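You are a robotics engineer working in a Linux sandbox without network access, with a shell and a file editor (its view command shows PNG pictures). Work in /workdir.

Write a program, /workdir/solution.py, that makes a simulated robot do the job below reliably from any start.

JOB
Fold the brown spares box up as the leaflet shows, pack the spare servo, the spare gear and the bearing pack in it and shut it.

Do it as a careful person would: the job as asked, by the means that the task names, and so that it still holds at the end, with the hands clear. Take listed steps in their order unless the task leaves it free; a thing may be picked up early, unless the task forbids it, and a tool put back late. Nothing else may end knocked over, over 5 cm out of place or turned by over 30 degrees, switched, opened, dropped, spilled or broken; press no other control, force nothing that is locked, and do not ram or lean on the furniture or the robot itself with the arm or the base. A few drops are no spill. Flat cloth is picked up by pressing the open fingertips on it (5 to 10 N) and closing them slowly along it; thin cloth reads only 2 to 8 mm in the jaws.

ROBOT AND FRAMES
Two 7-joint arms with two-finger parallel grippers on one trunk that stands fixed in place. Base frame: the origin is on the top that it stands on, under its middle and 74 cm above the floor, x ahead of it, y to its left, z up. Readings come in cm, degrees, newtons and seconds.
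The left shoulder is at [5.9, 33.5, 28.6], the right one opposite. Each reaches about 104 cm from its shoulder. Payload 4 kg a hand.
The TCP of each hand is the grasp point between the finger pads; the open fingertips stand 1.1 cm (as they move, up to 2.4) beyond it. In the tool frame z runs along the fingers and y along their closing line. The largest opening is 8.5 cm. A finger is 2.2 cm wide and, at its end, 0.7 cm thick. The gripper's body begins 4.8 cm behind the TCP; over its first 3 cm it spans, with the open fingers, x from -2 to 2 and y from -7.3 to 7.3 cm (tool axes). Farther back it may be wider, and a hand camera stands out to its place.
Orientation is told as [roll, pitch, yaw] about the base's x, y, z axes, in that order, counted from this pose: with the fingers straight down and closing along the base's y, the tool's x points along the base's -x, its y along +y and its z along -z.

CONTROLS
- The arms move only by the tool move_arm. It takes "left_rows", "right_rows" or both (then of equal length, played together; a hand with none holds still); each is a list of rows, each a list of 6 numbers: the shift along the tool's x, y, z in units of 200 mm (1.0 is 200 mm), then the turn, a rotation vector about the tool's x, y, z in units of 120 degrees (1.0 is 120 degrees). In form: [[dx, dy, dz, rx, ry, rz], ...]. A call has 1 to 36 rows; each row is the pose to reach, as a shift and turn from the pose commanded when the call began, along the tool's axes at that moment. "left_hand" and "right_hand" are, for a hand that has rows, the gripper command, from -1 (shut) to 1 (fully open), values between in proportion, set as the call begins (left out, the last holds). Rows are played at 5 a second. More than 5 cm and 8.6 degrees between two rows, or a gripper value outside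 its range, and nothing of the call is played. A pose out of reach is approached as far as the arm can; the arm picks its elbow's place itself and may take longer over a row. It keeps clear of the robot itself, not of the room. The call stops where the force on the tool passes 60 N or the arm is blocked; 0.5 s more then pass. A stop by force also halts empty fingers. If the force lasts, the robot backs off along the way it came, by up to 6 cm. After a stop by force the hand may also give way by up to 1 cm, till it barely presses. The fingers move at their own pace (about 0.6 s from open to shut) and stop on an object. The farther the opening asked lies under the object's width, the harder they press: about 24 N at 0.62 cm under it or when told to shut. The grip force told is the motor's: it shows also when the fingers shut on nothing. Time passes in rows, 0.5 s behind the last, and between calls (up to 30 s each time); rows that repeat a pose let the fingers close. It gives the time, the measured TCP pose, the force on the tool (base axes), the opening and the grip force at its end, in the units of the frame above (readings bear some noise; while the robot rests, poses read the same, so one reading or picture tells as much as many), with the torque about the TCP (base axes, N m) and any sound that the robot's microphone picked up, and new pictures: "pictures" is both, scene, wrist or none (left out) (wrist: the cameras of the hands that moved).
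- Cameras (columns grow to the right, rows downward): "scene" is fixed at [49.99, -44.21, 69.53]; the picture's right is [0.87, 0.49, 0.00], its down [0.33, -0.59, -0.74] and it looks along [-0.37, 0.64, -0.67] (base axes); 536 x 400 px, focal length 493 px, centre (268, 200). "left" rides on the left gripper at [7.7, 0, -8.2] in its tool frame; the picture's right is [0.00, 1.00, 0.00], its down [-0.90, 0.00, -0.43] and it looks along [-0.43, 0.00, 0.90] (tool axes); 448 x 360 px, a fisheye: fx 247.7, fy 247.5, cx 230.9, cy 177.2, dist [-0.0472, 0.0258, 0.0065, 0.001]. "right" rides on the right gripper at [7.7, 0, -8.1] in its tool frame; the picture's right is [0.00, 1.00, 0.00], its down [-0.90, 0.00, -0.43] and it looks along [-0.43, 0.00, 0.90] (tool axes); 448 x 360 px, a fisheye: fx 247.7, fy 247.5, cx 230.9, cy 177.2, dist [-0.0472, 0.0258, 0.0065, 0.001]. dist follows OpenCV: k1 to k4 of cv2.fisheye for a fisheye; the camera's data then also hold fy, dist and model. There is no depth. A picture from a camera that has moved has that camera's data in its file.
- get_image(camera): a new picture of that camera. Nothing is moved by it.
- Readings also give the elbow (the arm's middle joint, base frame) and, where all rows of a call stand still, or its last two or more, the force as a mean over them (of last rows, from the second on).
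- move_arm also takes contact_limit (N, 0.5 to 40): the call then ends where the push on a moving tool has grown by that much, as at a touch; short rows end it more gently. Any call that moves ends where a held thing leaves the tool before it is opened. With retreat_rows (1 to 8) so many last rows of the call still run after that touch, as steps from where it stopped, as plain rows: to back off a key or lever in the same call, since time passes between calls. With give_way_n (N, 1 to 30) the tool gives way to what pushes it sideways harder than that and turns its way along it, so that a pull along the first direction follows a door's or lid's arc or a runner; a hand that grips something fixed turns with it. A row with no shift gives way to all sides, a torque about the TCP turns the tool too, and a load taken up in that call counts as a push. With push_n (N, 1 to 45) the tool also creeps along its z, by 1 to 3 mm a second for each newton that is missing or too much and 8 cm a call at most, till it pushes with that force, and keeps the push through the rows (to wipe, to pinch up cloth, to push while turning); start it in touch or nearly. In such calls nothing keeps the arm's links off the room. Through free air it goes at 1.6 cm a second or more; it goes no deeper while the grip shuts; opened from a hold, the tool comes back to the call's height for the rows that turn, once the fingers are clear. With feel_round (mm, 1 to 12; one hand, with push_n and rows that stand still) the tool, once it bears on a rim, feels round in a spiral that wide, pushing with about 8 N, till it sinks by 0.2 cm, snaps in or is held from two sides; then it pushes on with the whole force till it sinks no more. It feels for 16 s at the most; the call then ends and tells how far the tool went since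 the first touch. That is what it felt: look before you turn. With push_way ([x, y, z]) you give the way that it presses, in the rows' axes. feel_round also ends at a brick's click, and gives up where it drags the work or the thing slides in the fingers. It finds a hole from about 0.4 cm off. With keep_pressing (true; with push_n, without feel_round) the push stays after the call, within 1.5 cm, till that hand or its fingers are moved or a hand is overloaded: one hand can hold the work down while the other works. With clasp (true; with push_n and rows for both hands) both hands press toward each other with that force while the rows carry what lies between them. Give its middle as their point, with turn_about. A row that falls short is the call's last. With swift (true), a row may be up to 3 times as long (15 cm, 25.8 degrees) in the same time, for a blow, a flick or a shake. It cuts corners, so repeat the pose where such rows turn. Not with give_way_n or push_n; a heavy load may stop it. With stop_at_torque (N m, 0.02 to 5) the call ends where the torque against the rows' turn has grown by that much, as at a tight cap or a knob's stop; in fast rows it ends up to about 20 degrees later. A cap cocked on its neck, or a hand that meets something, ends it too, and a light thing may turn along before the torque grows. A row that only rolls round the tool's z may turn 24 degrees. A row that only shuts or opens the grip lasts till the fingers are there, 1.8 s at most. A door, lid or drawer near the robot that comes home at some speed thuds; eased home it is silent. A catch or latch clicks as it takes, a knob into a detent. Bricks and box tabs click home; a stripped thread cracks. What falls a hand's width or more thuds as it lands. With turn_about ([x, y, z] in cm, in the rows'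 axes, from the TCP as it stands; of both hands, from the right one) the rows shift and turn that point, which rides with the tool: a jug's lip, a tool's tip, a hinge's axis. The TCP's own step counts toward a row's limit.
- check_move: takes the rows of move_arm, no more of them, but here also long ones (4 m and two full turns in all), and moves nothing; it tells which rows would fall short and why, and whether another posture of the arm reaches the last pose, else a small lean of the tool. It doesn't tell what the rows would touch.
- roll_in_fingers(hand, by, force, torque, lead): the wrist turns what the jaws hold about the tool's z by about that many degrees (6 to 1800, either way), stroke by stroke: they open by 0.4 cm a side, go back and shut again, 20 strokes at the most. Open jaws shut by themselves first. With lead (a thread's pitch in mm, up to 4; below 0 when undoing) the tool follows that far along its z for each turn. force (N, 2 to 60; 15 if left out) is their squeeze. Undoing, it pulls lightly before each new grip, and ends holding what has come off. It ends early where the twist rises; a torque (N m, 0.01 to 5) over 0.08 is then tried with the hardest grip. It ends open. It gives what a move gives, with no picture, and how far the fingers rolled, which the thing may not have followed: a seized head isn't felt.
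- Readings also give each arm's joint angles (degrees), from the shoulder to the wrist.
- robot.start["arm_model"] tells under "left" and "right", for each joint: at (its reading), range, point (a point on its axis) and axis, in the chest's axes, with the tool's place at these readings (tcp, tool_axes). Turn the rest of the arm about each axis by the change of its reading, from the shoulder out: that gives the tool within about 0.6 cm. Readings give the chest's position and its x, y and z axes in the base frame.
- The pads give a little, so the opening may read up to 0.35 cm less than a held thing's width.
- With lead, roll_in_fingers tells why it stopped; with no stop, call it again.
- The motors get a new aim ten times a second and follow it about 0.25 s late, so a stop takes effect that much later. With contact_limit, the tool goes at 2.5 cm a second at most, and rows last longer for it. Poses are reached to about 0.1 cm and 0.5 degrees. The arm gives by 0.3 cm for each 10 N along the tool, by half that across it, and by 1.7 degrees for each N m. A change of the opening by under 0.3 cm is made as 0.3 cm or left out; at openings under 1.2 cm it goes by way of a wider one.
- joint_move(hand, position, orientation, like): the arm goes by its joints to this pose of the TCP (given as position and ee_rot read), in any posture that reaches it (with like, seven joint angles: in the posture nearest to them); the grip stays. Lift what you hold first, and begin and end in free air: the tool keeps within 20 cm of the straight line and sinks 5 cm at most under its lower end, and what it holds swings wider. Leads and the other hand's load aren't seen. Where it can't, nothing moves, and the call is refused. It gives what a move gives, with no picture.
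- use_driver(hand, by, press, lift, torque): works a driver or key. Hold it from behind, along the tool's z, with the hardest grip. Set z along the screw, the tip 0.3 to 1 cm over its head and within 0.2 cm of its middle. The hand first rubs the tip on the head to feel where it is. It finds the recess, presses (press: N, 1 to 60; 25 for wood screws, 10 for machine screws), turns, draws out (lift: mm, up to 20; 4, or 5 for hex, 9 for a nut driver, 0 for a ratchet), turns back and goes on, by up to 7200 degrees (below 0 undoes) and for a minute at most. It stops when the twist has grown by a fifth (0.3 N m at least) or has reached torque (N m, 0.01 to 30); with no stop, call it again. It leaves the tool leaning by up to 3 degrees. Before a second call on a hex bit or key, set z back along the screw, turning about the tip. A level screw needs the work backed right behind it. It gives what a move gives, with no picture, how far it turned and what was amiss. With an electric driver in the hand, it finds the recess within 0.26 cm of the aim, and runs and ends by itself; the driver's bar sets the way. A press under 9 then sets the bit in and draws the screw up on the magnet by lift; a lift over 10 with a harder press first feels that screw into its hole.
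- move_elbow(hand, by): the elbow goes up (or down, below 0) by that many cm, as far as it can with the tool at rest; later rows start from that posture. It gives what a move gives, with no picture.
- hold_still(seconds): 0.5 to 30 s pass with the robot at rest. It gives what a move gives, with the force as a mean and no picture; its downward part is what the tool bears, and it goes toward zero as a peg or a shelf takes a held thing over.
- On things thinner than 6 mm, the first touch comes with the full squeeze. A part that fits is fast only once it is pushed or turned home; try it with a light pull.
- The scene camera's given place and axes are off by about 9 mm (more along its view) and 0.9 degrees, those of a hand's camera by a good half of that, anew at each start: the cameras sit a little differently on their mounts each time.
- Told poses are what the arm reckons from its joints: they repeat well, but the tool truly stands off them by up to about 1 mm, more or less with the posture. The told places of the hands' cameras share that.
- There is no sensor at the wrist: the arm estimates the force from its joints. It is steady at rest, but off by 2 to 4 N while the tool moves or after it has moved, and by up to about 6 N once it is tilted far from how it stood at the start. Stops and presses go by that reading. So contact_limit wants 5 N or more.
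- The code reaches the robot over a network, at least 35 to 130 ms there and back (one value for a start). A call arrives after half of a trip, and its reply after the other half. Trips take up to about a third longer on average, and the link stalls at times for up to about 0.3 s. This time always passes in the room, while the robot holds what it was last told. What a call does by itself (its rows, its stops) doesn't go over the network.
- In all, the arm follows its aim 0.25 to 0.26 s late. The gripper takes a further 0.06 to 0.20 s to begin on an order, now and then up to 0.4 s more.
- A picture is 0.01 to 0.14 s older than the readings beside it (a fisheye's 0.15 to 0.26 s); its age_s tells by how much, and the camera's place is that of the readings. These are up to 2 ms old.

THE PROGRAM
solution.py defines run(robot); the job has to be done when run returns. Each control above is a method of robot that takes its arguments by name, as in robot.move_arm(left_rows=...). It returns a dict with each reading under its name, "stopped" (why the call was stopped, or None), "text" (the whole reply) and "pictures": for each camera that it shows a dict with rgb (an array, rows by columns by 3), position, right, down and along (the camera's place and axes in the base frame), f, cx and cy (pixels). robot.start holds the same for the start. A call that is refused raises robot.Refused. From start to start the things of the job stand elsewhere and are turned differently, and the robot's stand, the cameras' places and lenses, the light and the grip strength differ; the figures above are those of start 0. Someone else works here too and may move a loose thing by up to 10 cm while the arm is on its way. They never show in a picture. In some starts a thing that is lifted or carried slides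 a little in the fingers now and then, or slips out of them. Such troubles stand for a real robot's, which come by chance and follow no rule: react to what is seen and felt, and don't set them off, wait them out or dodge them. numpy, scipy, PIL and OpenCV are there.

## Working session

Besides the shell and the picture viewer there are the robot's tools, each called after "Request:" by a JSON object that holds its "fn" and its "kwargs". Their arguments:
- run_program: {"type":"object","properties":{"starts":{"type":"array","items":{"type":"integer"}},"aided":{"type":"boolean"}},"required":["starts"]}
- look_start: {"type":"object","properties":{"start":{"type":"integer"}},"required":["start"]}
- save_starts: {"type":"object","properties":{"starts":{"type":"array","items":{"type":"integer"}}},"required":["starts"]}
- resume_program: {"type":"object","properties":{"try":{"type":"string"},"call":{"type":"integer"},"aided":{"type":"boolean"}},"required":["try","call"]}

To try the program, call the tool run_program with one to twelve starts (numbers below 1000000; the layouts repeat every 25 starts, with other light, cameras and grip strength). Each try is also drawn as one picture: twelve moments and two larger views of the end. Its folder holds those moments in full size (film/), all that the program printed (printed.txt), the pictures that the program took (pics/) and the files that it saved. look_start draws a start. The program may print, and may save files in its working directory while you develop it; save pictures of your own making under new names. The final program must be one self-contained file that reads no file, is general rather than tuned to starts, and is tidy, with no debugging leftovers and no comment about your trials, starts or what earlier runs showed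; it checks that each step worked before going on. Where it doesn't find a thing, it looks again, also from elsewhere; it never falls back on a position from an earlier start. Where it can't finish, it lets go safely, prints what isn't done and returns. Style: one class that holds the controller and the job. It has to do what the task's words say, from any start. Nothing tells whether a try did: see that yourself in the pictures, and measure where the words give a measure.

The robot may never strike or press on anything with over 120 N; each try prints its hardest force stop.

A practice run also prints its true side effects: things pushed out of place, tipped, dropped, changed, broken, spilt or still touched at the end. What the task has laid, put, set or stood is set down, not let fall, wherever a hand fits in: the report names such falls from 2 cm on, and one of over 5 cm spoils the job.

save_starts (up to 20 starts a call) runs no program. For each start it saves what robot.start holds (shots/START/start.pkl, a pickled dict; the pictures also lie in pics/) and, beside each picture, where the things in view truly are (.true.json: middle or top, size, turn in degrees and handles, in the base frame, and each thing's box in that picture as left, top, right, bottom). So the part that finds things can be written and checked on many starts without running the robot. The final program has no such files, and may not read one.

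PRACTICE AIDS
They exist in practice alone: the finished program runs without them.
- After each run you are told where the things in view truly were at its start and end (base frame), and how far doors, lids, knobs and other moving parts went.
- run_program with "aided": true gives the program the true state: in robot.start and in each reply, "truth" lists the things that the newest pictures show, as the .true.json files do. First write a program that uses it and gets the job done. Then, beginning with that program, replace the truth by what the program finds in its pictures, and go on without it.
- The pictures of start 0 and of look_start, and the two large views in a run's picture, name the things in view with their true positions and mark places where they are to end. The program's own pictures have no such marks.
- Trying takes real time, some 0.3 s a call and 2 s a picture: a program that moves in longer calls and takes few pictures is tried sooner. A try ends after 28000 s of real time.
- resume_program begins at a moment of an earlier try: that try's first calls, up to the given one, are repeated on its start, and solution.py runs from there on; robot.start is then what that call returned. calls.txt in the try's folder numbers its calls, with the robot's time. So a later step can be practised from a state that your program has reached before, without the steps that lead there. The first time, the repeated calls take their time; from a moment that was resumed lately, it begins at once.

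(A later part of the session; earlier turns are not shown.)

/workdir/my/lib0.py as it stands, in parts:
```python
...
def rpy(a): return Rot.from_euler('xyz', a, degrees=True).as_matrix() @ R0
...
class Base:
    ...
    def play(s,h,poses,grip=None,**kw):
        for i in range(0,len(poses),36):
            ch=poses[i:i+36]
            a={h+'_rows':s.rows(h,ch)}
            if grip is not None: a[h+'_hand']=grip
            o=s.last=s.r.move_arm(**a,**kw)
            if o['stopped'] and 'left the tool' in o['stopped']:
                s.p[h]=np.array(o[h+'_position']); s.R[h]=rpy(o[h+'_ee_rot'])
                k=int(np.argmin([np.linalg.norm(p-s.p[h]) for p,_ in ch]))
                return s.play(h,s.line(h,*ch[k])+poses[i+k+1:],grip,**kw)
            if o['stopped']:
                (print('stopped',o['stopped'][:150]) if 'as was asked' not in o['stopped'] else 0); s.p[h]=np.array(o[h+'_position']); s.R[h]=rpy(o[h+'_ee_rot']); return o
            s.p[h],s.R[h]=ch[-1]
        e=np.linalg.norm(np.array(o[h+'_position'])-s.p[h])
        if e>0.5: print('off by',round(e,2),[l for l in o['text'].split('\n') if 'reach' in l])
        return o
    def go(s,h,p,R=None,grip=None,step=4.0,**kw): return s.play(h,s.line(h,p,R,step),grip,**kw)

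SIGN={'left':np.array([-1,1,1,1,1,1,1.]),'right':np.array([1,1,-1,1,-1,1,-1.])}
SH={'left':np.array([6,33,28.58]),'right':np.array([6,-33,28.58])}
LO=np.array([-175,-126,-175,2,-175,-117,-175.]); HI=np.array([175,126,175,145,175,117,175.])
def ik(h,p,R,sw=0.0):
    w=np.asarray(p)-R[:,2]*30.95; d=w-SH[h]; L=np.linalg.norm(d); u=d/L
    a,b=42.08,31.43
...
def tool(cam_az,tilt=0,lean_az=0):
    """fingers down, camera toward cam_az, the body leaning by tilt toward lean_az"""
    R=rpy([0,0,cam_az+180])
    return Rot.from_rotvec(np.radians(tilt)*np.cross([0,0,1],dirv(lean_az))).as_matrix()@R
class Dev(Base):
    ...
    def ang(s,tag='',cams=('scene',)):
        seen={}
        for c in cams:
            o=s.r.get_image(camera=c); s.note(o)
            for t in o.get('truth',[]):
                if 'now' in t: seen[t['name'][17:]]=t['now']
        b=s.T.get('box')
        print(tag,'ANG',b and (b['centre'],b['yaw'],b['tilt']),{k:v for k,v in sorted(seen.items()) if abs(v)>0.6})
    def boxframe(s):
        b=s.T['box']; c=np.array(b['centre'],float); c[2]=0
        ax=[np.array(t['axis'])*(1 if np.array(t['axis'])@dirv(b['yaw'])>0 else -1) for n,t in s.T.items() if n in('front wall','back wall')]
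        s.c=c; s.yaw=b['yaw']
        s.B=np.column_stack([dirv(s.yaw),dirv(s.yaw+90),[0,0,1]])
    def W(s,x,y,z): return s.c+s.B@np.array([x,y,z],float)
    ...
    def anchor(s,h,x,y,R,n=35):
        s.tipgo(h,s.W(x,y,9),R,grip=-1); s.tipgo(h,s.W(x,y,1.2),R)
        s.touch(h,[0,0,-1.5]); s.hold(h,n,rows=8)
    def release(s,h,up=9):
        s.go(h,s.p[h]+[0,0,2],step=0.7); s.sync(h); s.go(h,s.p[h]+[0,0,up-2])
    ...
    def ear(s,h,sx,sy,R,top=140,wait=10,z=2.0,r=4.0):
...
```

View /workdir/start0/pics/000_scene.png

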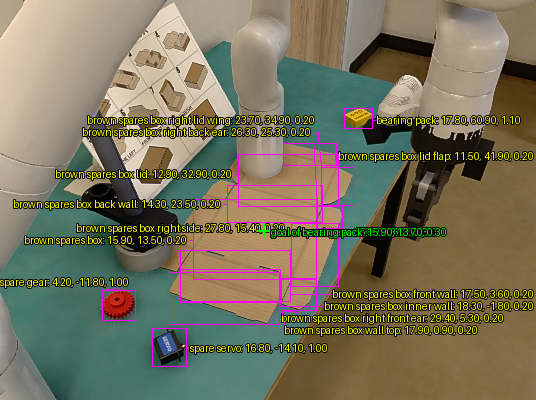

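View /workdir/my/leafA.png

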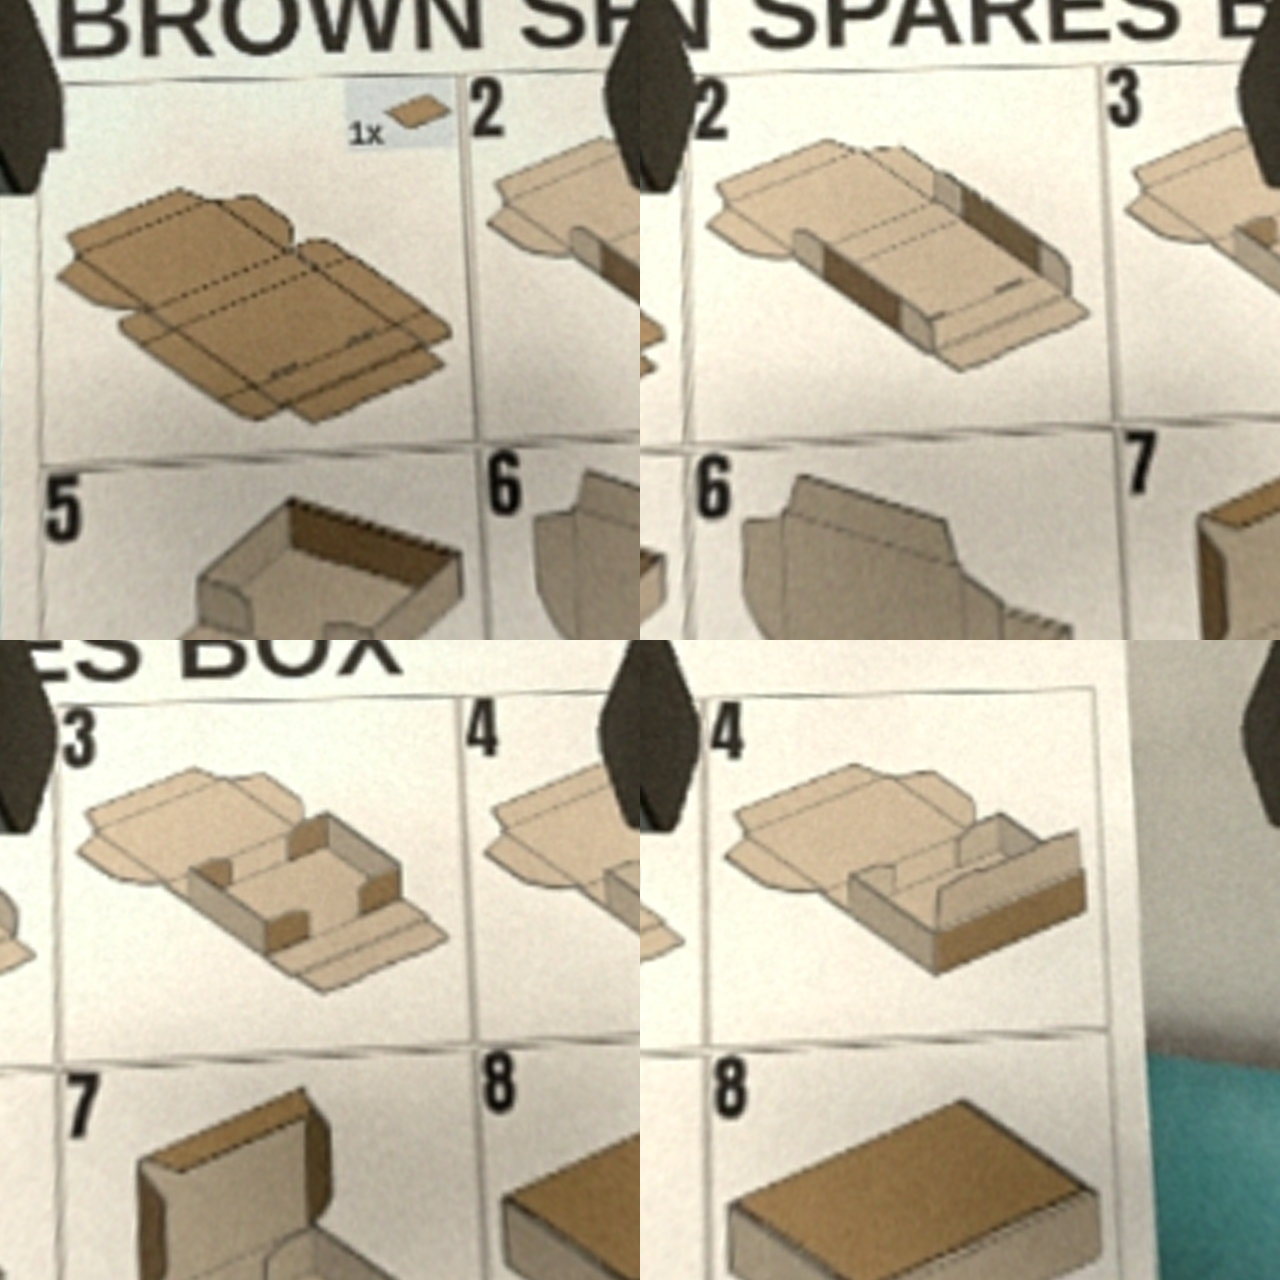

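View /workdir/my/orthoall.png

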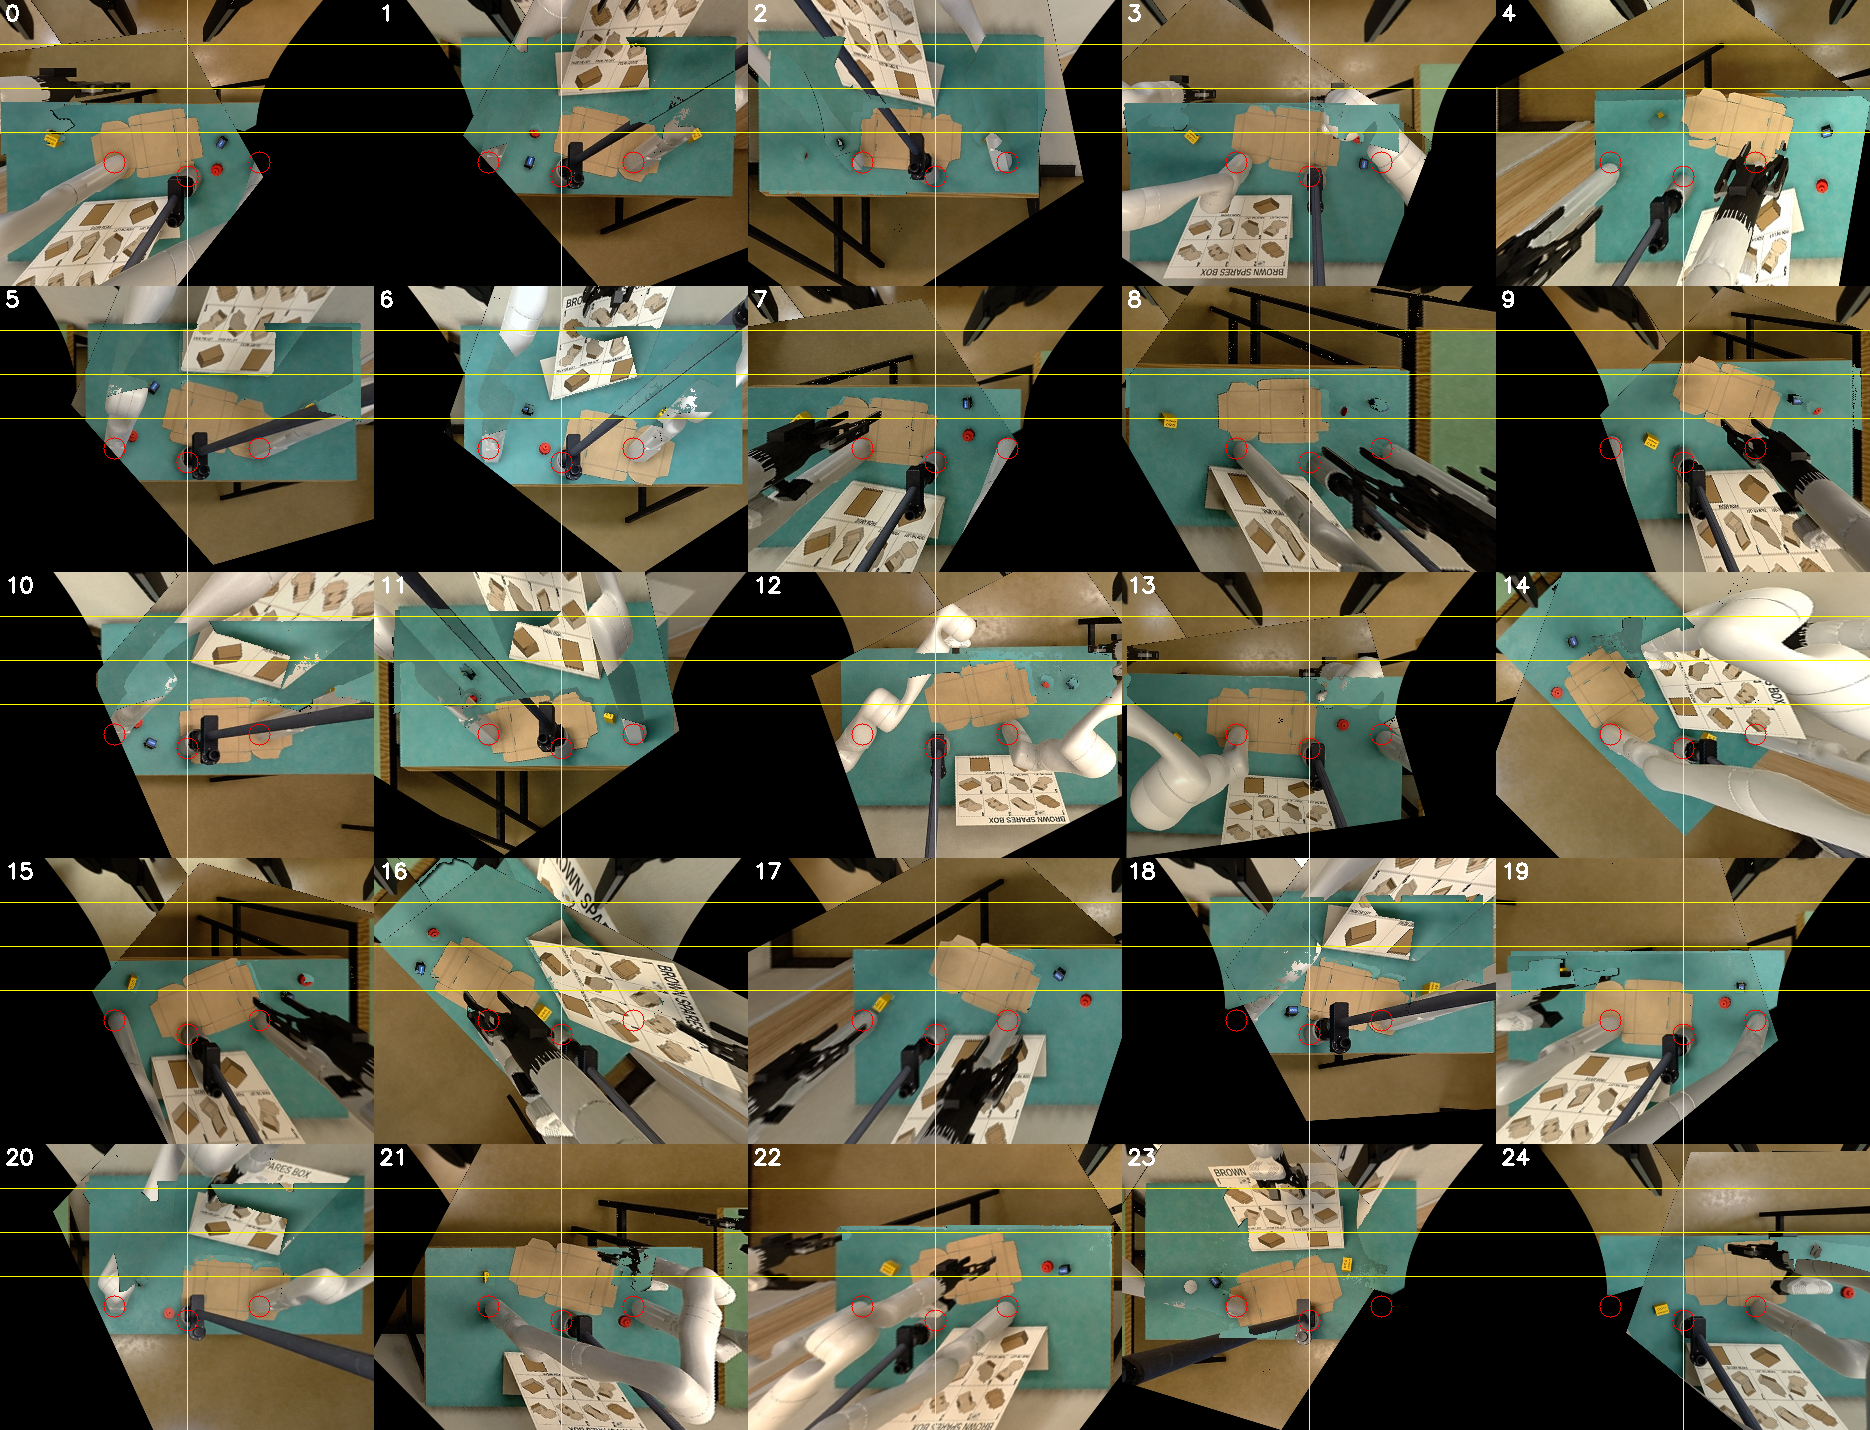

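```bash
cd /workdir; cat my/lay.py; python my/lay.py; cat my/e8.py; cat runs/014_start22/printed.txt; cat my/last.sh
```

```text
import json,glob,pickle,numpy as np
for s in range(25):
    T={}
    for f in glob.glob(f'shots/{s}/pics/*.true.json'):
        for t in json.load(open(f))['things']: T[t['name']]=t
    d=pickle.load(open(f'shots/{s}/start.pkl','rb'))
    b=T['brown spares box']
    lid=T.get('brown spares box lid')
    print(s,'box',b['centre'],b['size'],b['yaw'],'lid',lid and lid['centre'][:2],'|',*[(n[:9],T[n]['centre'][:2],T[n]['size'],T[n]['yaw']) for n in ('spare servo','spare gear','bearing pack') if n in T], d['chest position'], d['arm_model']['left']['point'][0],d['arm_model']['right']['point'][0])
    if s==3: print(list(T))
0 box [15.9, 13.5, 0.2] [19.3, 15.3, 0.3] 9.0 lid [12.9, 32.9] | ('spare ser', [16.8, -14.1], [5.4, 4.2, 2.0], -32.0) ('spare gea', [4.2, -11.8], [5.1, 5.1, 2.0], -132.0) ('bearing p', [17.8, 60.9], [5.6, 4.0, 2.1], -113.0) [-0.02, -0.0, 28.59] [6.0, 33.0, -12.83] [6.0, -33.0, -12.83]
1 box [15.4, -15.1, 0.2] [19.3, 15.3, 0.3] 167.0 lid None | ('spare ser', [4.7, 15.0], [5.4, 4.2, 2.0], 163.0) ('spare gea', [18.8, 12.7], [5.1, 5.1, 2.0], 46.0) ('bearing p', [18.5, -58.9], [5.6, 4.0, 2.1], -152.0) [0.0, -0.02, 28.58] [6.0, 33.0, -12.83] [6.0, -33.0, -12.83]
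2 box [16.3, 16.0, 0.2] [19.3, 15.3, 0.3] 176.0 lid [15.0, -3.5] | ('spare ser', [15.5, 42.8], [5.4, 4.2, 2.0], -163.0) ('spare gea', [7.9, 56.5], [5.1, 5.1, 2.0], -140.0) ('bearing p', [16.5, -24.0], [5.6, 4.0, 2.1], -45.0) [-0.02, -0.0, 28.55] [6.0, 33.0, -12.83] [6.0, -33.0, -12.83]
3 box [16.5, 6.3, 0.2] [19.3, 15.3, 0.3] -8.0 lid [19.3, 25.7] | ('spare ser', [6.4, -21.7], [5.4, 4.2, 2.0], -10.0) ('spare gea', [18.0, -19.4], [5.1, 5.1, 2.0], -59.0) ('bearing p', [18.7, 55.1], [5.6, 4.0, 2.1], -132.0) [-0.0, 0.0, 28.59] [6.0, 33.0, -12.83] [6.0, -33.0, -12.83]
['brown spares box', 'spare servo', 'brown spares box inside', 'spare gear', 'bearing pack', 'brown spares box right front ear', 'brown spares box right side', 'brown spares box right lid wing', 'brown spares box lid flap', 'brown spares box right back ear', 'brown spares box front wall', 'brown spares box wall top', 'brown spares box lid', 'brown spares box inner wall', 'brown spares box back wall']
4 box [24.6, -30.2, 0.2] [19.3, 15.3, 0.3] -15.0 lid [29.6, -11.2] | ('spare ser', [23.5, -64.4], [5.4, 4.2, 2.0], 106.0) ('spare gea', [-0.6, -61.9], [5.1, 5.1, 2.0], 177.0) ('bearing p', [29.8, 9.6], [5.6, 4.0, 2.1], -143.0) [-0.02, 0.01, 28.58] [6.0, 33.0, -12.83] [6.0, -33.0, -12.83]
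5 box [20.2, -8.5, 0.2] [19.3, 15.3, 0.3] 166.0 lid None | ('spare ser', [33.0, 15.0], [5.4, 4.2, 2.0], -37.0) ('spare gea', [11.2, 24.6], [5.1, 5.1, 2.0], 98.0) ('bearing p', [23.4, -55.9], [5.6, 4.0, 2.1], 122.0) [0.0, 0.0, 28.58] [6.0, 33.0, -12.83] [6.0, -33.0, -12.83]
6 box [8.8, -17.6, 0.2] [19.3, 15.3, 0.3] 168.0 lid None | ('spare ser', [24.5, 16.8], [5.4, 4.2, 2.0], 75.0) ('spare gea', [7.3, 9.0], [5.1, 5.1, 2.0], -72.0) ('bearing p', [21.6, -44.3], [5.6, 4.0, 2.1], -123.0) [0.01, -0.0, 28.57] [6.0, 33.0, -12.83] [6.0, -33.0, -12.83]
7 box [13.7, 17.5, 0.2] [19.3, 15.3, 0.3] -6.0 lid None | ('spare ser', [26.9, -15.2], [5.4, 4.2, 2.0], -175.0) ('spare gea', [12.2, -15.5], [5.1, 5.1, 2.0], -3.0) ('bearing p', [19.7, 57.5], [5.6, 4.0, 2.1], -43.0) [0.01, -0.0, 28.59] [6.0, 33.0, -12.83] [6.0, -33.0, -12.83]
8 box [25.0, 13.7, 0.2] [19.3, 15.3, 0.3] 1.0 lid None | ('spare ser', [29.3, -24.5], [5.4, 4.2, 2.0], -69.0) ('spare gea', [24.6, -12.7], [5.1, 5.1, 2.0], 172.0) ('bearing p', [21.1, 67.6], [5.6, 4.0, 2.1], -98.0) [0.01, 0.01, 28.58] [6.0, 33.0, -12.83] [6.0, -33.0, -12.83]
9 box [26.1, -26.3, 0.2] [19.3, 15.3, 0.3] -20.0 lid [32.7, -7.8] | ('spare ser', [26.2, -51.5], [5.4, 4.2, 2.0], 91.0) ('spare gea', [21.9, -61.0], [5.1, 5.1, 2.0], 47.0) ('bearing p', [8.9, 15.2], [5.6, 4.0, 2.1], -118.0) [0.01, -0.01, 28.58] [6.0, 33.0, -12.83] [6.0, -33.0, -12.83]
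10 box [5.9, -13.8, 0.2] [19.3, 15.3, 0.3] -178.0 lid None | ('spare ser', [0.0, 17.6], [5.4, 4.2, 2.0], 65.0) ('spare gea', [9.7, 23.5], [5.1, 5.1, 2.0], 166.0) ('bearing p', [20.2, -61.3], [5.6, 4.0, 2.1], -19.0) [-0.02, -0.0, 28.58] [6.0, 33.0, -12.83] [6.0, -33.0, -12.83]
11 box [8.7, 15.9, 0.2] [19.3, 15.3, 0.3] -171.0 lid [11.7, -3.5] | ('spare ser', [32.1, 42.4], [5.4, 4.2, 2.0], 49.0) ('spare gea', [22.0, 40.2], [5.1, 5.1, 2.0], 1.0) ('bearing p', [13.0, -21.7], [5.6, 4.0, 2.1], 163.0) [0.01, -0.02, 28.57] [6.0, 33.0, -12.83] [6.0, -33.0, -12.83]
12 box [23.5, -25.2, 0.2] [19.3, 15.3, 0.3] 12.0 lid None | ('spare ser', [26.6, -60.3], [5.4, 4.2, 2.0], 134.0) ('spare gea', [27.5, -48.9], [5.1, 5.1, 2.0], -12.0) [-0.01, -0.01, 28.59] [6.0, 33.0, -12.83] [6.0, -33.0, -12.83]
13 box [13.6, 16.5, 0.2] [19.3, 15.3, 0.3] -3.0 lid None | ('spare ser', [25.2, -4.2], [5.4, 4.2, 2.0], 153.0) ('spare gea', [12.9, -13.5], [5.1, 5.1, 2.0], -72.0) ('bearing p', [3.9, 61.7], [5.6, 4.0, 2.1], 139.0) [0.01, -0.01, 28.59] [6.0, 33.0, -12.83] [6.0, -33.0, -12.83]
14 box [26.5, 35.7, 0.2] [19.3, 15.3, 0.3] 123.0 lid None | ('spare ser', [47.8, 50.7], [5.4, 4.2, 2.0], 21.0) ('spare gea', [25.0, 57.5], [5.1, 5.1, 2.0], -45.0) ('bearing p', [3.2, -9.8], [5.6, 4.0, 2.1], 153.0) [0.02, 0.0, 28.58] [6.0, 33.0, -12.84] [6.0, -33.0, -12.83]
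15 box [17.2, -12.7, 0.2] [19.3, 15.3, 0.3] 21.0 lid [10.2, 5.6] | ('spare ser', [17.1, -41.4], [5.4, 4.2, 2.0], 6.0) ('spare gea', [24.8, -49.9], [5.1, 5.1, 2.0], 98.0) ('bearing p', [24.4, 26.4], [5.6, 4.0, 2.1], 161.0) [-0.0, 0.0, 28.58] [6.0, 33.0, -12.83] [6.0, -33.0, -12.83]
16 box [27.2, 38.5, 0.2] [19.3, 15.3, 0.3] 151.0 lid [17.6, 21.4] | ('spare ser', [31.5, 63.1], [5.4, 4.2, 2.0], 170.0) ('spare gea', [46.9, 57.7], [5.1, 5.1, 2.0], -30.0) ('bearing p', [12.6, 7.8], [5.6, 4.0, 2.1], 143.0) [-0.0, -0.0, 28.57] [6.0, 33.0, -12.83] [6.0, -33.0, -12.83]
17 box [24.3, -27.3, 0.2] [19.3, 15.3, 0.3] -21.0 lid [31.5, -9.1] | ('spare ser', [27.9, -55.9], [5.4, 4.2, 2.0], 52.0) ('spare gea', [15.7, -67.7], [5.1, 5.1, 2.0], 92.0) ('bearing p', [15.6, 24.1], [5.6, 4.0, 2.1], 143.0) [-0.01, -0.0, 28.58] [6.0, 33.0, -12.83] [6.0, -33.0, -12.83]
18 box [17.4, -12.8, 0.2] [19.3, 15.3, 0.3] 167.0 lid None | ('spare ser', [9.2, 10.8], [5.4, 4.2, 2.0], 89.0) ('spare gea', [14.6, 21.1], [5.1, 5.1, 2.0], 44.0) ('bearing p', [18.1, -49.3], [5.6, 4.0, 2.1], -10.0) [0.01, 0.01, 28.58] [6.0, 33.0, -12.83] [6.0, -33.0, -12.83]
19 box [12.1, 14.6, 0.2] [19.3, 15.3, 0.3] -4.0 lid None | ('spare ser', [23.1, -25.3], [5.4, 4.2, 2.0], -91.0) ('spare gea', [16.0, -18.2], [5.1, 5.1, 2.0], 5.0) ('bearing p', [30.1, 54.3], [5.6, 4.0, 2.1], -180.0) [-0.0, 0.02, 28.58] [6.0, 33.0, -12.83] [6.0, -33.0, -12.83]
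20 box [12.4, -15.0, 0.2] [19.3, 15.3, 0.3] 177.0 lid None | ('spare ser', [15.4, 21.7], [5.4, 4.2, 2.0], 127.0) ('spare gea', [1.0, 9.4], [5.1, 5.1, 2.0], 35.0) ('bearing p', [16.9, -56.8], [5.6, 4.0, 2.1], 1.0) [-0.01, -0.0, 28.56] [6.0, 33.0, -12.83] [6.0, -33.0, -12.83]
21 box [19.6, -4.7, 0.2] [19.3, 15.3, 0.3] -14.0 lid [24.2, 14.4] | ('spare ser', [21.2, -30.4], [5.4, 4.2, 2.0], 49.0) ('spare gea', [0.6, -24.8], [5.1, 5.1, 2.0], 7.0) ('bearing p', [20.4, 36.5], [5.6, 4.0, 2.1], 2.0) [-0.01, 0.01, 28.59] [6.0, 33.0, -12.83] [6.0, -33.0, -12.83]
22 box [25.5, -21.3, 0.2] [19.3, 15.3, 0.3] 12.0 lid [21.4, -2.1] | ('spare ser', [25.2, -60.3], [5.4, 4.2, 2.0], 97.0) ('spare gea', [26.5, -52.2], [5.1, 5.1, 2.0], 30.0) ('bearing p', [26.1, 18.0], [5.6, 4.0, 2.1], -119.0) [-0.0, 0.02, 28.59] [6.0, 33.0, -12.83] [6.0, -33.0, -12.83]
23 box [10.7, 16.8, 0.2] [19.3, 15.3, 0.3] -165.0 lid [15.9, -2.1] | ('spare ser', [17.4, 42.6], [5.4, 4.2, 2.0], 40.0) ('spare gea', [15.3, 54.2], [5.1, 5.1, 2.0], 120.0) ('bearing p', [25.0, -17.1], [5.6, 4.0, 2.1], 173.0) [-0.01, -0.01, 28.56] [6.0, 33.0, -12.83] [6.0, -33.0, -12.83]
24 box [21.9, -30.2, 0.2] [19.3, 15.3, 0.3] 3.0 lid [21.0, -10.6] | ('spare ser', [31.6, -60.2], [5.4, 4.2, 2.0], 152.0) ('spare gea', [13.2, -70.6], [5.1, 5.1, 2.0], -74.0) ('bearing p', [6.4, 11.5], [5.6, 4.0, 2.1], 105.0) [-0.01, 0.0, 28.56] [6.0, 33.0, -12.83] [6.0, -33.0, -12.83]
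def run(robot):
    b=Dev(robot)
    b.ang(cams=('scene',)); b.boxframe()
    R=tool(b.yaw,20,b.yaw+90)
    b.tipgo('right',b.W(0,4,3),R,grip=-1); b.tipgo('right',b.W(0,4,1)); b.touch('right',[0,0,-1.5])
    way=list(map(float,R.T@np.array([0,0,-1.])))
    b.play('right',[(b.p['right'],R)]*5,push_n=12,push_way=way); b.sync('right')
    b.go('right',b.p['right']+[0,10,0],step=0.7,push_n=12,push_way=way); b.rd('right'); b.sync('right')
    b.release('right')
    b.ang(cams=('scene',)); b.boxframe()
    b.go('right',b.W(15.9,-3,15),tool(b.yaw))
    b.jm('left',b.W(-2,2,20),tool(0,20,b.yaw+120))
    b.anchor('left',-3,1,b.R['left'])
    ex,ey=b.B[:,0],b.B[:,1]
    b.crease('right',b.W(9.65,-1,0.15),ex,4.8,tool(b.yaw),140,15)
    b.release('left'); b.ang(); b.boxframe()
    b.go('right',b.W(8,-12,15))
    b.anchor('left',3,2,tool(20,25,b.yaw+60))
    b.go('right',b.W(-12,-8,15))
    b.crease('right',b.W(-9.65,-1,0.15),-ex,4.8,tool(b.yaw-20+20),140,15)
    b.release('left'); b.ang(); b.boxframe()
 ANG ([25.4, -13.3, 0.2], 7.0, 0) {}
 right t 28.3 p [24.9, 1.3, 2.55] cmd [24.78  1.53  2.54] F [1.1, -6.0, 10.9] op 0.0 []
off by 0.52 []
 ANG ([25.4, -5.8, 0.2], 7.0, 0) {}
jm left [ 69.  10.   0. 122.  11.  29. -78.] [68.8, 9.9, -0.5, 121.9, 11.7, 29.6, -78.7] None
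hold left t 51.8 p [21.82, -4.53, 2.71] cmd [21.82 -4.53  2.71] F [-3.4, 9.0, 36.1] op 0.0 []
edge right t 58.6 p [40.96, -4.87, 2.37] cmd [40.96 -4.87  2.37] F [2.2, -0.3, -2.3] op 0.0 []
140 right t 67.0 p [33.61, -5.74, 5.26] cmd [33.4  -5.8   5.06] F [3.7, -2.0, 4.2] op 0.0 []
140 ANG ([25.4, -5.9, 0.1], 7.0, 0) {'right back ear': -0.7, 'right front ear': -0.7, 'right side': 134.8}
released ANG ([25.4, -5.9, 0.1], 7.0, 0) {'right back ear': -1.4, 'right front ear': -1.3, 'right side': 80.3}
off by 1.46 []
 ANG ([25.4, -5.9, 0.2], 7.0, 0) {'right back ear': -1.3, 'right front ear': -1.3, 'right side': 80.3}
hold left t 96.9 p [28.53, -2.72, 2.72] cmd [28.53 -2.72  2.72] F [-4.8, 5.6, 34.1] op 0.0 []
edge right t 105.4 p [10.17, -8.87, 2.39] cmd [10.17 -8.87  2.39] F [-0.8, 0.1, -1.2] op 0.0 []
140 right t 113.7 p [17.64, -7.97, 5.21] cmd [17.73 -7.94  5.09] F [-2.2, -2.0, 3.4] op 0.0 []
140 ANG ([25.9, -6.1, 0.1], 7.0, 0) {'left side': 132.2, 'right back ear': -1.3, 'right front ear': -1.3, 'right side': 80.3}
released ANG ([25.9, -6.1, 0.1], 7.0, 0) {'left side': 78.8, 'right back ear': -1.3, 'right front ear': -1.3, 'right side': 80.2}
off by 1.47 []
 ANG ([25.7, -5.9, 0.2], 7.0, 0) {'left side': 78.7, 'right back ear': -1.3, 'right front ear': -1.3, 'right side': 80.2}
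cd /workdir; date; cat $(ls -d runs/* | tail -1)/printed.txt | cut -c1-${1:-220}
```

```bash
cd /workdir; python - <<'E'
s=open('my/lib0.py').read()
old=s[s.index("            s.p[h],s.R[h]=ch[-1]\n"):s.index("    def go(s,h,p,R=None")]
new='''            s.p[h],s.R[h]=ch[-1]
            if 'out of reach' in o['text'] or 'fell short' in o['text']:
                print('SHORT',[l[:200] for l in o['text'].split('\\n') if 'reach' in l or 'short' in l]); s.p[h]=np.array(o[h+'_position']); s.R[h]=rpy(o[h+'_ee_rot'])
        e=np.linalg.norm(np.array(o[h+'_position'])-s.p[h])
        if e>0.5: print('off by',round(e,2))
        snd=[l for l in o['text'].split('\\n') if any(w in l for w in('sound','hear','click','thud','crack'))]
        if snd: print('SOUND',snd)
        return o
'''
s=s.replace(old,new)
open('my/lib0.py','w').write(s)
E
cat > my/e10.py <<'E'
def run(robot):
    b=Dev(robot)
    b.ang(cams=('scene',)); b.boxframe()
    b.go('right',b.W(2,-14,15),tool(b.yaw,20,b.yaw+10))
    b.anchor('left',2,4,tool(20,30,b.yaw+70),25)
    b.ear('right',-1,-1,tool(b.yaw,20,b.yaw+10))
    b.go('right',b.W(10,-14,15),tool(b.yaw))
    b.ear('right',1,-1,tool(b.yaw))
    b.release('left'); b.ang(); b.boxframe()
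    b.go('left',b.W(8,16,15),tool(b.yaw))
    b.anchor('right',2,-2,tool(0,20,b.yaw-50),25)
    b.ear('left',1,1,tool(b.yaw))
    b.ear('left',-1,1,tool(b.yaw))
    b.release('right'); b.ang(cams=('scene','left','right')); b.boxframe()
E
cat my/lib0.py my/e10.py > solution.py
```

```text
(no output)
```

Request:
{"fn": "resume_program", "kwargs": {"try": "runs/014_start22", "call": 66, "aided": true}}

```text
start 22: the program ran to its end; ended at 242 s after 60 calls; force stops 0; side effects: none; picture: runs/016_start22/film.png
truly, at the start (base frame, cm): brown spares box middle [25.5, -21.3, 0.2], turned 12.0 degrees; spare servo middle [25.2, -60.3, 1.0], turned 97.0 degrees; brown spares box inside top [25.4, -21.1, 0.3], turned 12.0 degrees; spare gear middle [26.5, -52.2, 1.0], turned 30.0 degrees; bearing pack middle [26.1, 18.0, 1.1], turned -119.0 degrees; brown spares box inner wall middle [28.7, -36.5, 0.2], turned to 0.0 degrees (shut 90.0, open 0.0); brown spares box right front ear middle [39.4, -28.8, 0.2], turned to -0.0 degrees (shut 90.0, open 0.0); brown spares box wall top middle [28.1, -33.8, 0.2], turned to -0.0 degrees (shut 90.0, open 0.0); brown spares box front wall middle [27.5, -31.1, 0.2], turned to -0.0 degrees (shut 90.0, open 0.0); brown spares box right back ear middle [35.2, -9.0, 0.2], turned to 0.0 degrees (shut 90.0, open 0.0); brown spares box right lid wing middle [32.1, 0.5, 0.2], turned to 0.0 degrees (shut 90.0, open 0.0); brown spares box right side middle [37.3, -18.8, 0.2], turned to 0.0 degrees (shut 90.0, open 0.0); brown spares box left front ear middle [15.8, -33.8, 0.2], turned to -0.0 degrees (shut 90.0, open 0.0); brown spares box back wall middle [23.4, -11.4, 0.2], turned to -0.0 degrees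 (shut 90.0, open 0.0); brown spares box lid middle [21.4, -2.1, 0.2], turned to 0.0 degrees (shut 90.0, open 0.0)
truly, at the end (base frame, cm): brown spares box middle [27.7, -4.2, 0.2], turned 12.0 degrees; spare servo middle [25.2, -60.3, 1.0], turned 97.0 degrees; brown spares box inside top [27.7, -4.0, 0.3], turned 12.0 degrees; spare gear middle [26.5, -52.2, 1.0], turned 30.0 degrees; bearing pack middle [25.1, 29.9, 1.1], turned -80.0 degrees; brown spares box left back ear middle [18.7, 1.8, 3.1], turned to 82.4 degrees (shut 90.0, open 0.0); brown spares box right side middle [37.6, -2.1, 2.5], turned to 79.2 degrees (shut 90.0, open 0.0); brown spares box front wall middle [29.8, -14.0, 0.2], turned to 0.1 degrees (shut 90.0, open 0.0); brown spares box back wall middle [25.7, 5.7, 0.2], turned to -0.0 degrees (shut 90.0, open 0.0); brown spares box right front ear middle [39.8, -12.1, 2.5], turned to -1.4 degrees (shut 90.0, open 0.0); brown spares box left lid wing middle [12.8, 13.1, 0.2], turned to 0.3 degrees (shut 90.0, open 0.0); brown spares box left side middle [17.7, -6.3, 2.5], turned to 76.3 degrees (shut 90.0, open 0.0); brown spares box right back ear middle [33.5, 5.4, 3.0], turned to 71.8 degrees (shut 90.0, open 0.0); brown spares box wall top middle [30.4, -16.7, 0.2], turned to -0.1 degrees (shut 90.0, open 0.0); brown spares box lid middle [23.7, 15.0, 0.2], turned to 0.0 degrees (shut 90.0, open 0.0); brown spares box left front ear middle [20.0, -16.2, 2.5], turned to 4.5 degrees (shut 90.0, open 0.0)
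truly, parts that move: brown spares box inner wall turns from 90 (shut) to 0 (open) degrees: 0 at the start, 0 to 1.2 on the way, 0.9 at the end; brown spares box right front ear turns from 90 (shut) to 0 (open) degrees: -0 at the start, -1.8 to -0 on the way, -1.4 at the end; brown spares box wall top turns from 90 (shut) to 0 (open) degrees: -0 at the start, -0.1 to 0.8 on the way, -0.1 at the end; brown spares box front wall turns from 90 (shut) to 0 (open) degrees: -0 at the start, -0 to 0.4 on the way, 0.1 at the end; brown spares box right back ear turns from 90 (shut) to 0 (open) degrees: 0 at the start, -1.3 to 122.1 on the way, 71.8 at the end; brown spares box right lid wing turns from 90 (shut) to 0 (open) degrees: 0 at the start, 0 to 0.2 on the way, 0.2 at the end; brown spares box right side turns from 90 (shut) to 0 (open) degrees: 0 at the start, 0 to 82.3 on the way, 79.2 at the end; brown spares box left front ear turns from 90 (shut) to 0 (open) degrees: -0 at the start, -0.8 to 7.4 on the way, 4.5 at the end
ide': 80.2}
hold left t 143.3 p [27.38, -0.52, 2.67] cmd [27.38 -0.52  2.67] F [-3.8, 3.8, 23.3] op 0.0 []
140 right t 150.3 p [20.66, -11.81, 4.3] cmd [ 20.8  -11.53   4.24] F [-4.0, -3.6, 0.6] op 0.0 []
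140 ANG ([27.8, -3.8, 0.1], 11.0, 0) {'inner wall': 1.2, 'left back ear': -1.4, 'left front ear': -0.8, 'left side': 134.6, 'right back ear': -1.3, 'right front ear': -1.2, 'right side': 80.1, 'wall top': 0.8}
released ANG ([28.0, -4.1, 0.1], 12.0, 0) {'inner wall': 1.0, 'left back ear': -1.4, 'left front ear': 4.6, 'left side': 80.1, 'right back ear': -1.3, 'right front ear': -1.2, 'right side': 80.1}
140 right t 172.6 p [32.61, -10.3, 4.43] cmd [ 32.6  -10.24   4.38] F [1.4, -1.6, -1.9] op 0.0 []
140 ANG ([27.9, -4.1, 0.1], 12.0, 0) {'inner wall': 0.9, 'left back ear': -1.3, 'left front ear': 4.6, 'left side': 80.1, 'right back ear': -1.3, 'right front ear': -1.5, 'right side': 64.5}
released ANG ([27.9, -4.1, 0.1], 12.0, 0) {'inner wall': 0.9, 'left back ear': -1.3, 'left front ear': 4.6, 'left side': 80.1, 'right back ear': -1.2, 'right front ear': -1.5, 'right side': 64.5}
off by 0.99
 ANG ([27.5, -4.1, 0.2], 12.0, 0) {'inner wall': 0.9, 'left back ear': -1.3, 'left front ear': 4.6, 'left side': 80.0, 'right back ear': -1.2, 'right front ear': -1.5, 'right side': 64.5}
hold right t 196.9 p [30.5, -6.2, 2.76] cmd [30.5  -6.2   2.76] F [-3.3, -3.9, 24.5] op 0.0 []
off by 1.24
140 left t 203.5 p [32.31, 3.46, 4.43] cmd [32.61  2.25  4.38] F [-7.3, 23.7, 7.9] op 0.0 []
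140 ANG ([27.8, -4.4, 0.2], 12.0, 0) {'inner wall': 0.9, 'left front ear': 4.6, 'left side': 80.0, 'right back ear': 122.1, 'right front ear': -1.4, 'right side': 82.3}
released ANG ([27.8, -4.4, 0.2], 12.0, 0) {'inner wall': 0.9, 'left front ear': 4.6, 'left side': 80.0, 'right back ear': 71.8, 'right front ear': -1.4, 'right side': 79.3}
140 left t 225.1 p [20.32, -0.36, 4.39] cmd [20.24 -0.38  4.38] F [-1.3, 1.6, 0.4] op 0.0 []
140 ANG ([27.8, -4.3, 0.2], 12.0, 0) {'inner wall': 0.9, 'left back ear': 139.2, 'left front ear': 4.6, 'left side': 78.6, 'right back ear': 71.8, 'right front ear': -1.4, 'right side': 79.2}
released ANG ([27.8, -4.3, 0.2], 12.0, 0) {'inner wall': 0.9, 'left back ear': 82.4, 'left front ear': 4.5, 'left side': 76.3, 'right back ear': 71.8, 'right front ear': -1.4, 'right side': 79.2}
off by 1.05
 ANG ([27.7, -4.2, 0.2], 12.0, 0) {'left back ear': 82.4, 'left front ear': 4.5, 'left side': 76.3, 'right back ear': 71.8, 'right front ear': -1.4, 'right side': 79.2}
```

View /workdir/runs/016_start22/film.png

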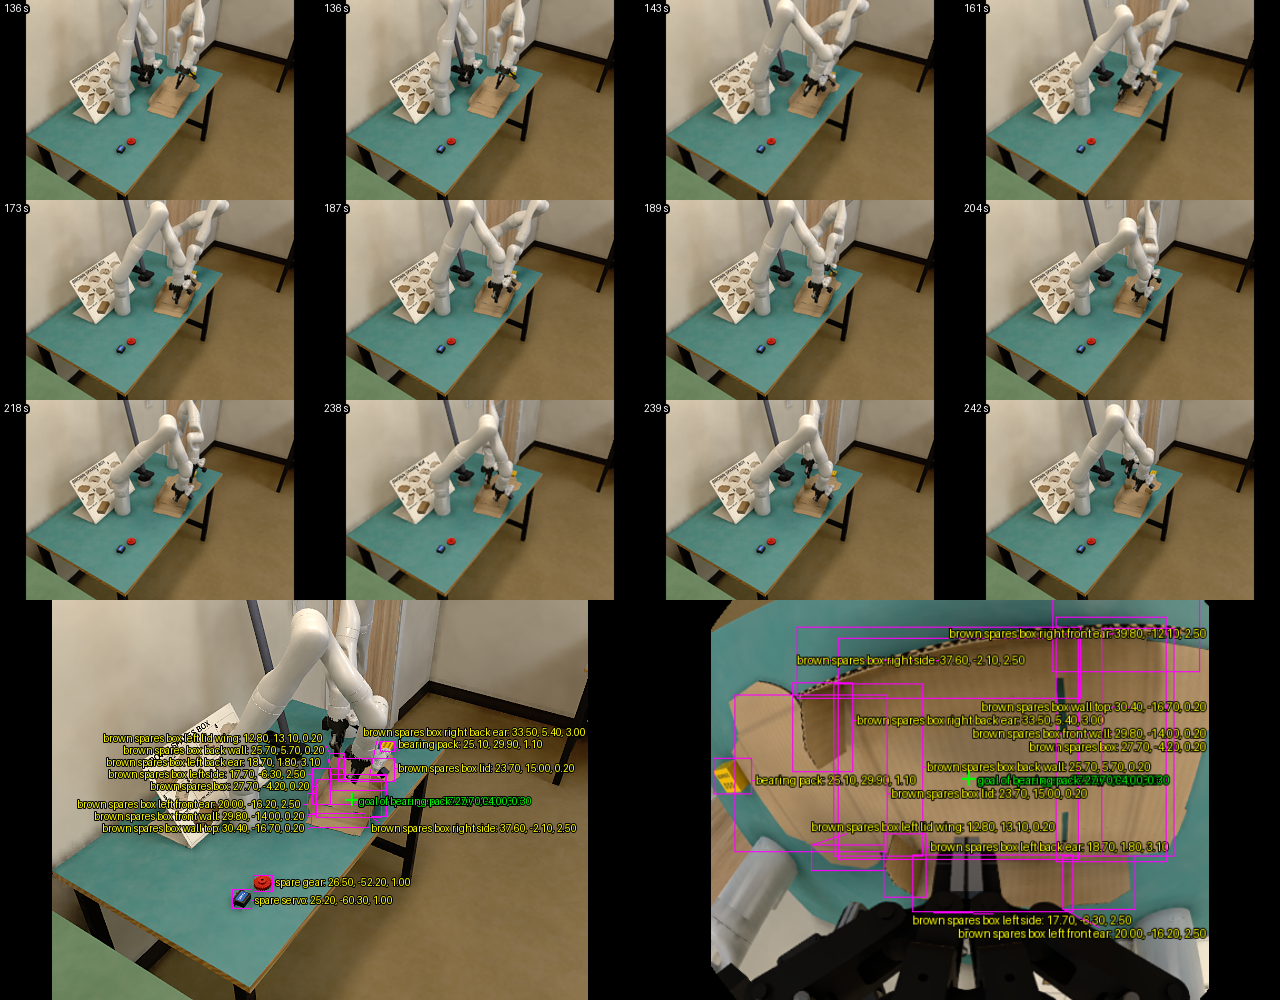

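```bash
cd /workdir; ls runs/016_start22/pics | head -50; sed -n 66,130p runs/016_start22/calls.txt | cut -c1-200
```

```text
085_scene.json
085_scene.png
086_scene.json
086_scene.png
096_scene.json
096_scene.png
097_right.json
097_right.png
102_scene.json
102_scene.png
103_right.json
103_right.png
108_scene.json
108_scene.png
109_right.json
109_right.png
114_scene.json
114_scene.png
115_right.json
115_right.png
118_scene.json
118_scene.png
128_scene.json
128_scene.png
129_left.json
129_left.png
134_scene.json
134_scene.png
135_left.json
135_left.png
139_scene.json
139_scene.png
140_left.json
140_left.png
145_scene.json
145_scene.png
146_left.json
146_left.png
149_scene.json
149_scene.png
150_left.json
150_left.png
151_right.json
151_right.png
66 135.7 s get_image
67 135.8 s get_image
68 137.8 s move_arm
69 138.6 s move_arm
70 139.5 s move_arm
71 141.1 s move_arm
72 143.3 s move_arm
73 144.8 s move_arm
74 145.7 s move_arm
75 150.3 s move_arm
76 150.3 s get_image
77 150.4 s get_image
78 160.9 s hold_still
79 163.5 s move_arm
80 164.4 s move_arm
81 164.5 s get_image
82 164.5 s get_image
83 166.1 s move_arm
84 167.1 s move_arm
85 168.0 s move_arm
86 172.6 s move_arm
87 172.6 s get_image
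88 172.7 s get_image
89 183.2 s hold_still
90 185.8 s move_arm
91 186.9 s move_arm
92 186.9 s get_image
93 187.0 s get_image
94 188.1 s move_arm
95 189.1 s move_arm
96 189.1 s get_image
97 190.6 s move_arm
98 191.8 s move_arm
99 192.7 s move_arm
100 194.7 s move_arm
101 196.9 s move_arm
102 198.0 s move_arm
103 199.0 s move_arm
104 203.5 s move_arm
105 203.6 s get_image
106 203.7 s get_image
107 214.2 s hold_still
108 216.8 s move_arm
109 217.7 s move_arm
110 217.8 s get_image
111 217.8 s get_image
112 219.6 s move_arm
113 220.5 s move_arm
114 225.1 s move_arm
115 225.2 s get_image
116 225.2 s get_image
117 235.8 s hold_still
118 238.3 s move_arm
119 239.3 s move_arm
120 239.3 s get_image
121 239.4 s get_image
122 240.6 s move_arm
123 241.5 s move_arm
124 241.5 s get_image
125 241.6 s get_image
126 241.7 s get_image
```

```bash
cd /workdir; cat > my/mont.py <<'E'
import sys,cv2,numpy as np,glob
# usage: mont.py run names... -> my/m.png
run=sys.argv[1]; ims=[]
for n in sys.argv[2:]:
    for f in sorted(glob.glob(f'runs/{run}*/pics/{n}*.png')):
        im=cv2.imread(f); im=cv2.resize(im,(600,480)); cv2.putText(im,f.split('/')[-1],(5,20),0,0.7,(0,255,255),2); ims.append(im)
c=min(3,len(ims))
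while len(ims)%c: ims.append(np.zeros_like(ims[0]))
cv2.imwrite('my/m.png',np.vstack([np.hstack(ims[i:i+c]) for i in range(0,len(ims),c)]))
E
python my/mont.py 016 096 097 103 108 109 129
```

```text
(no output)
```

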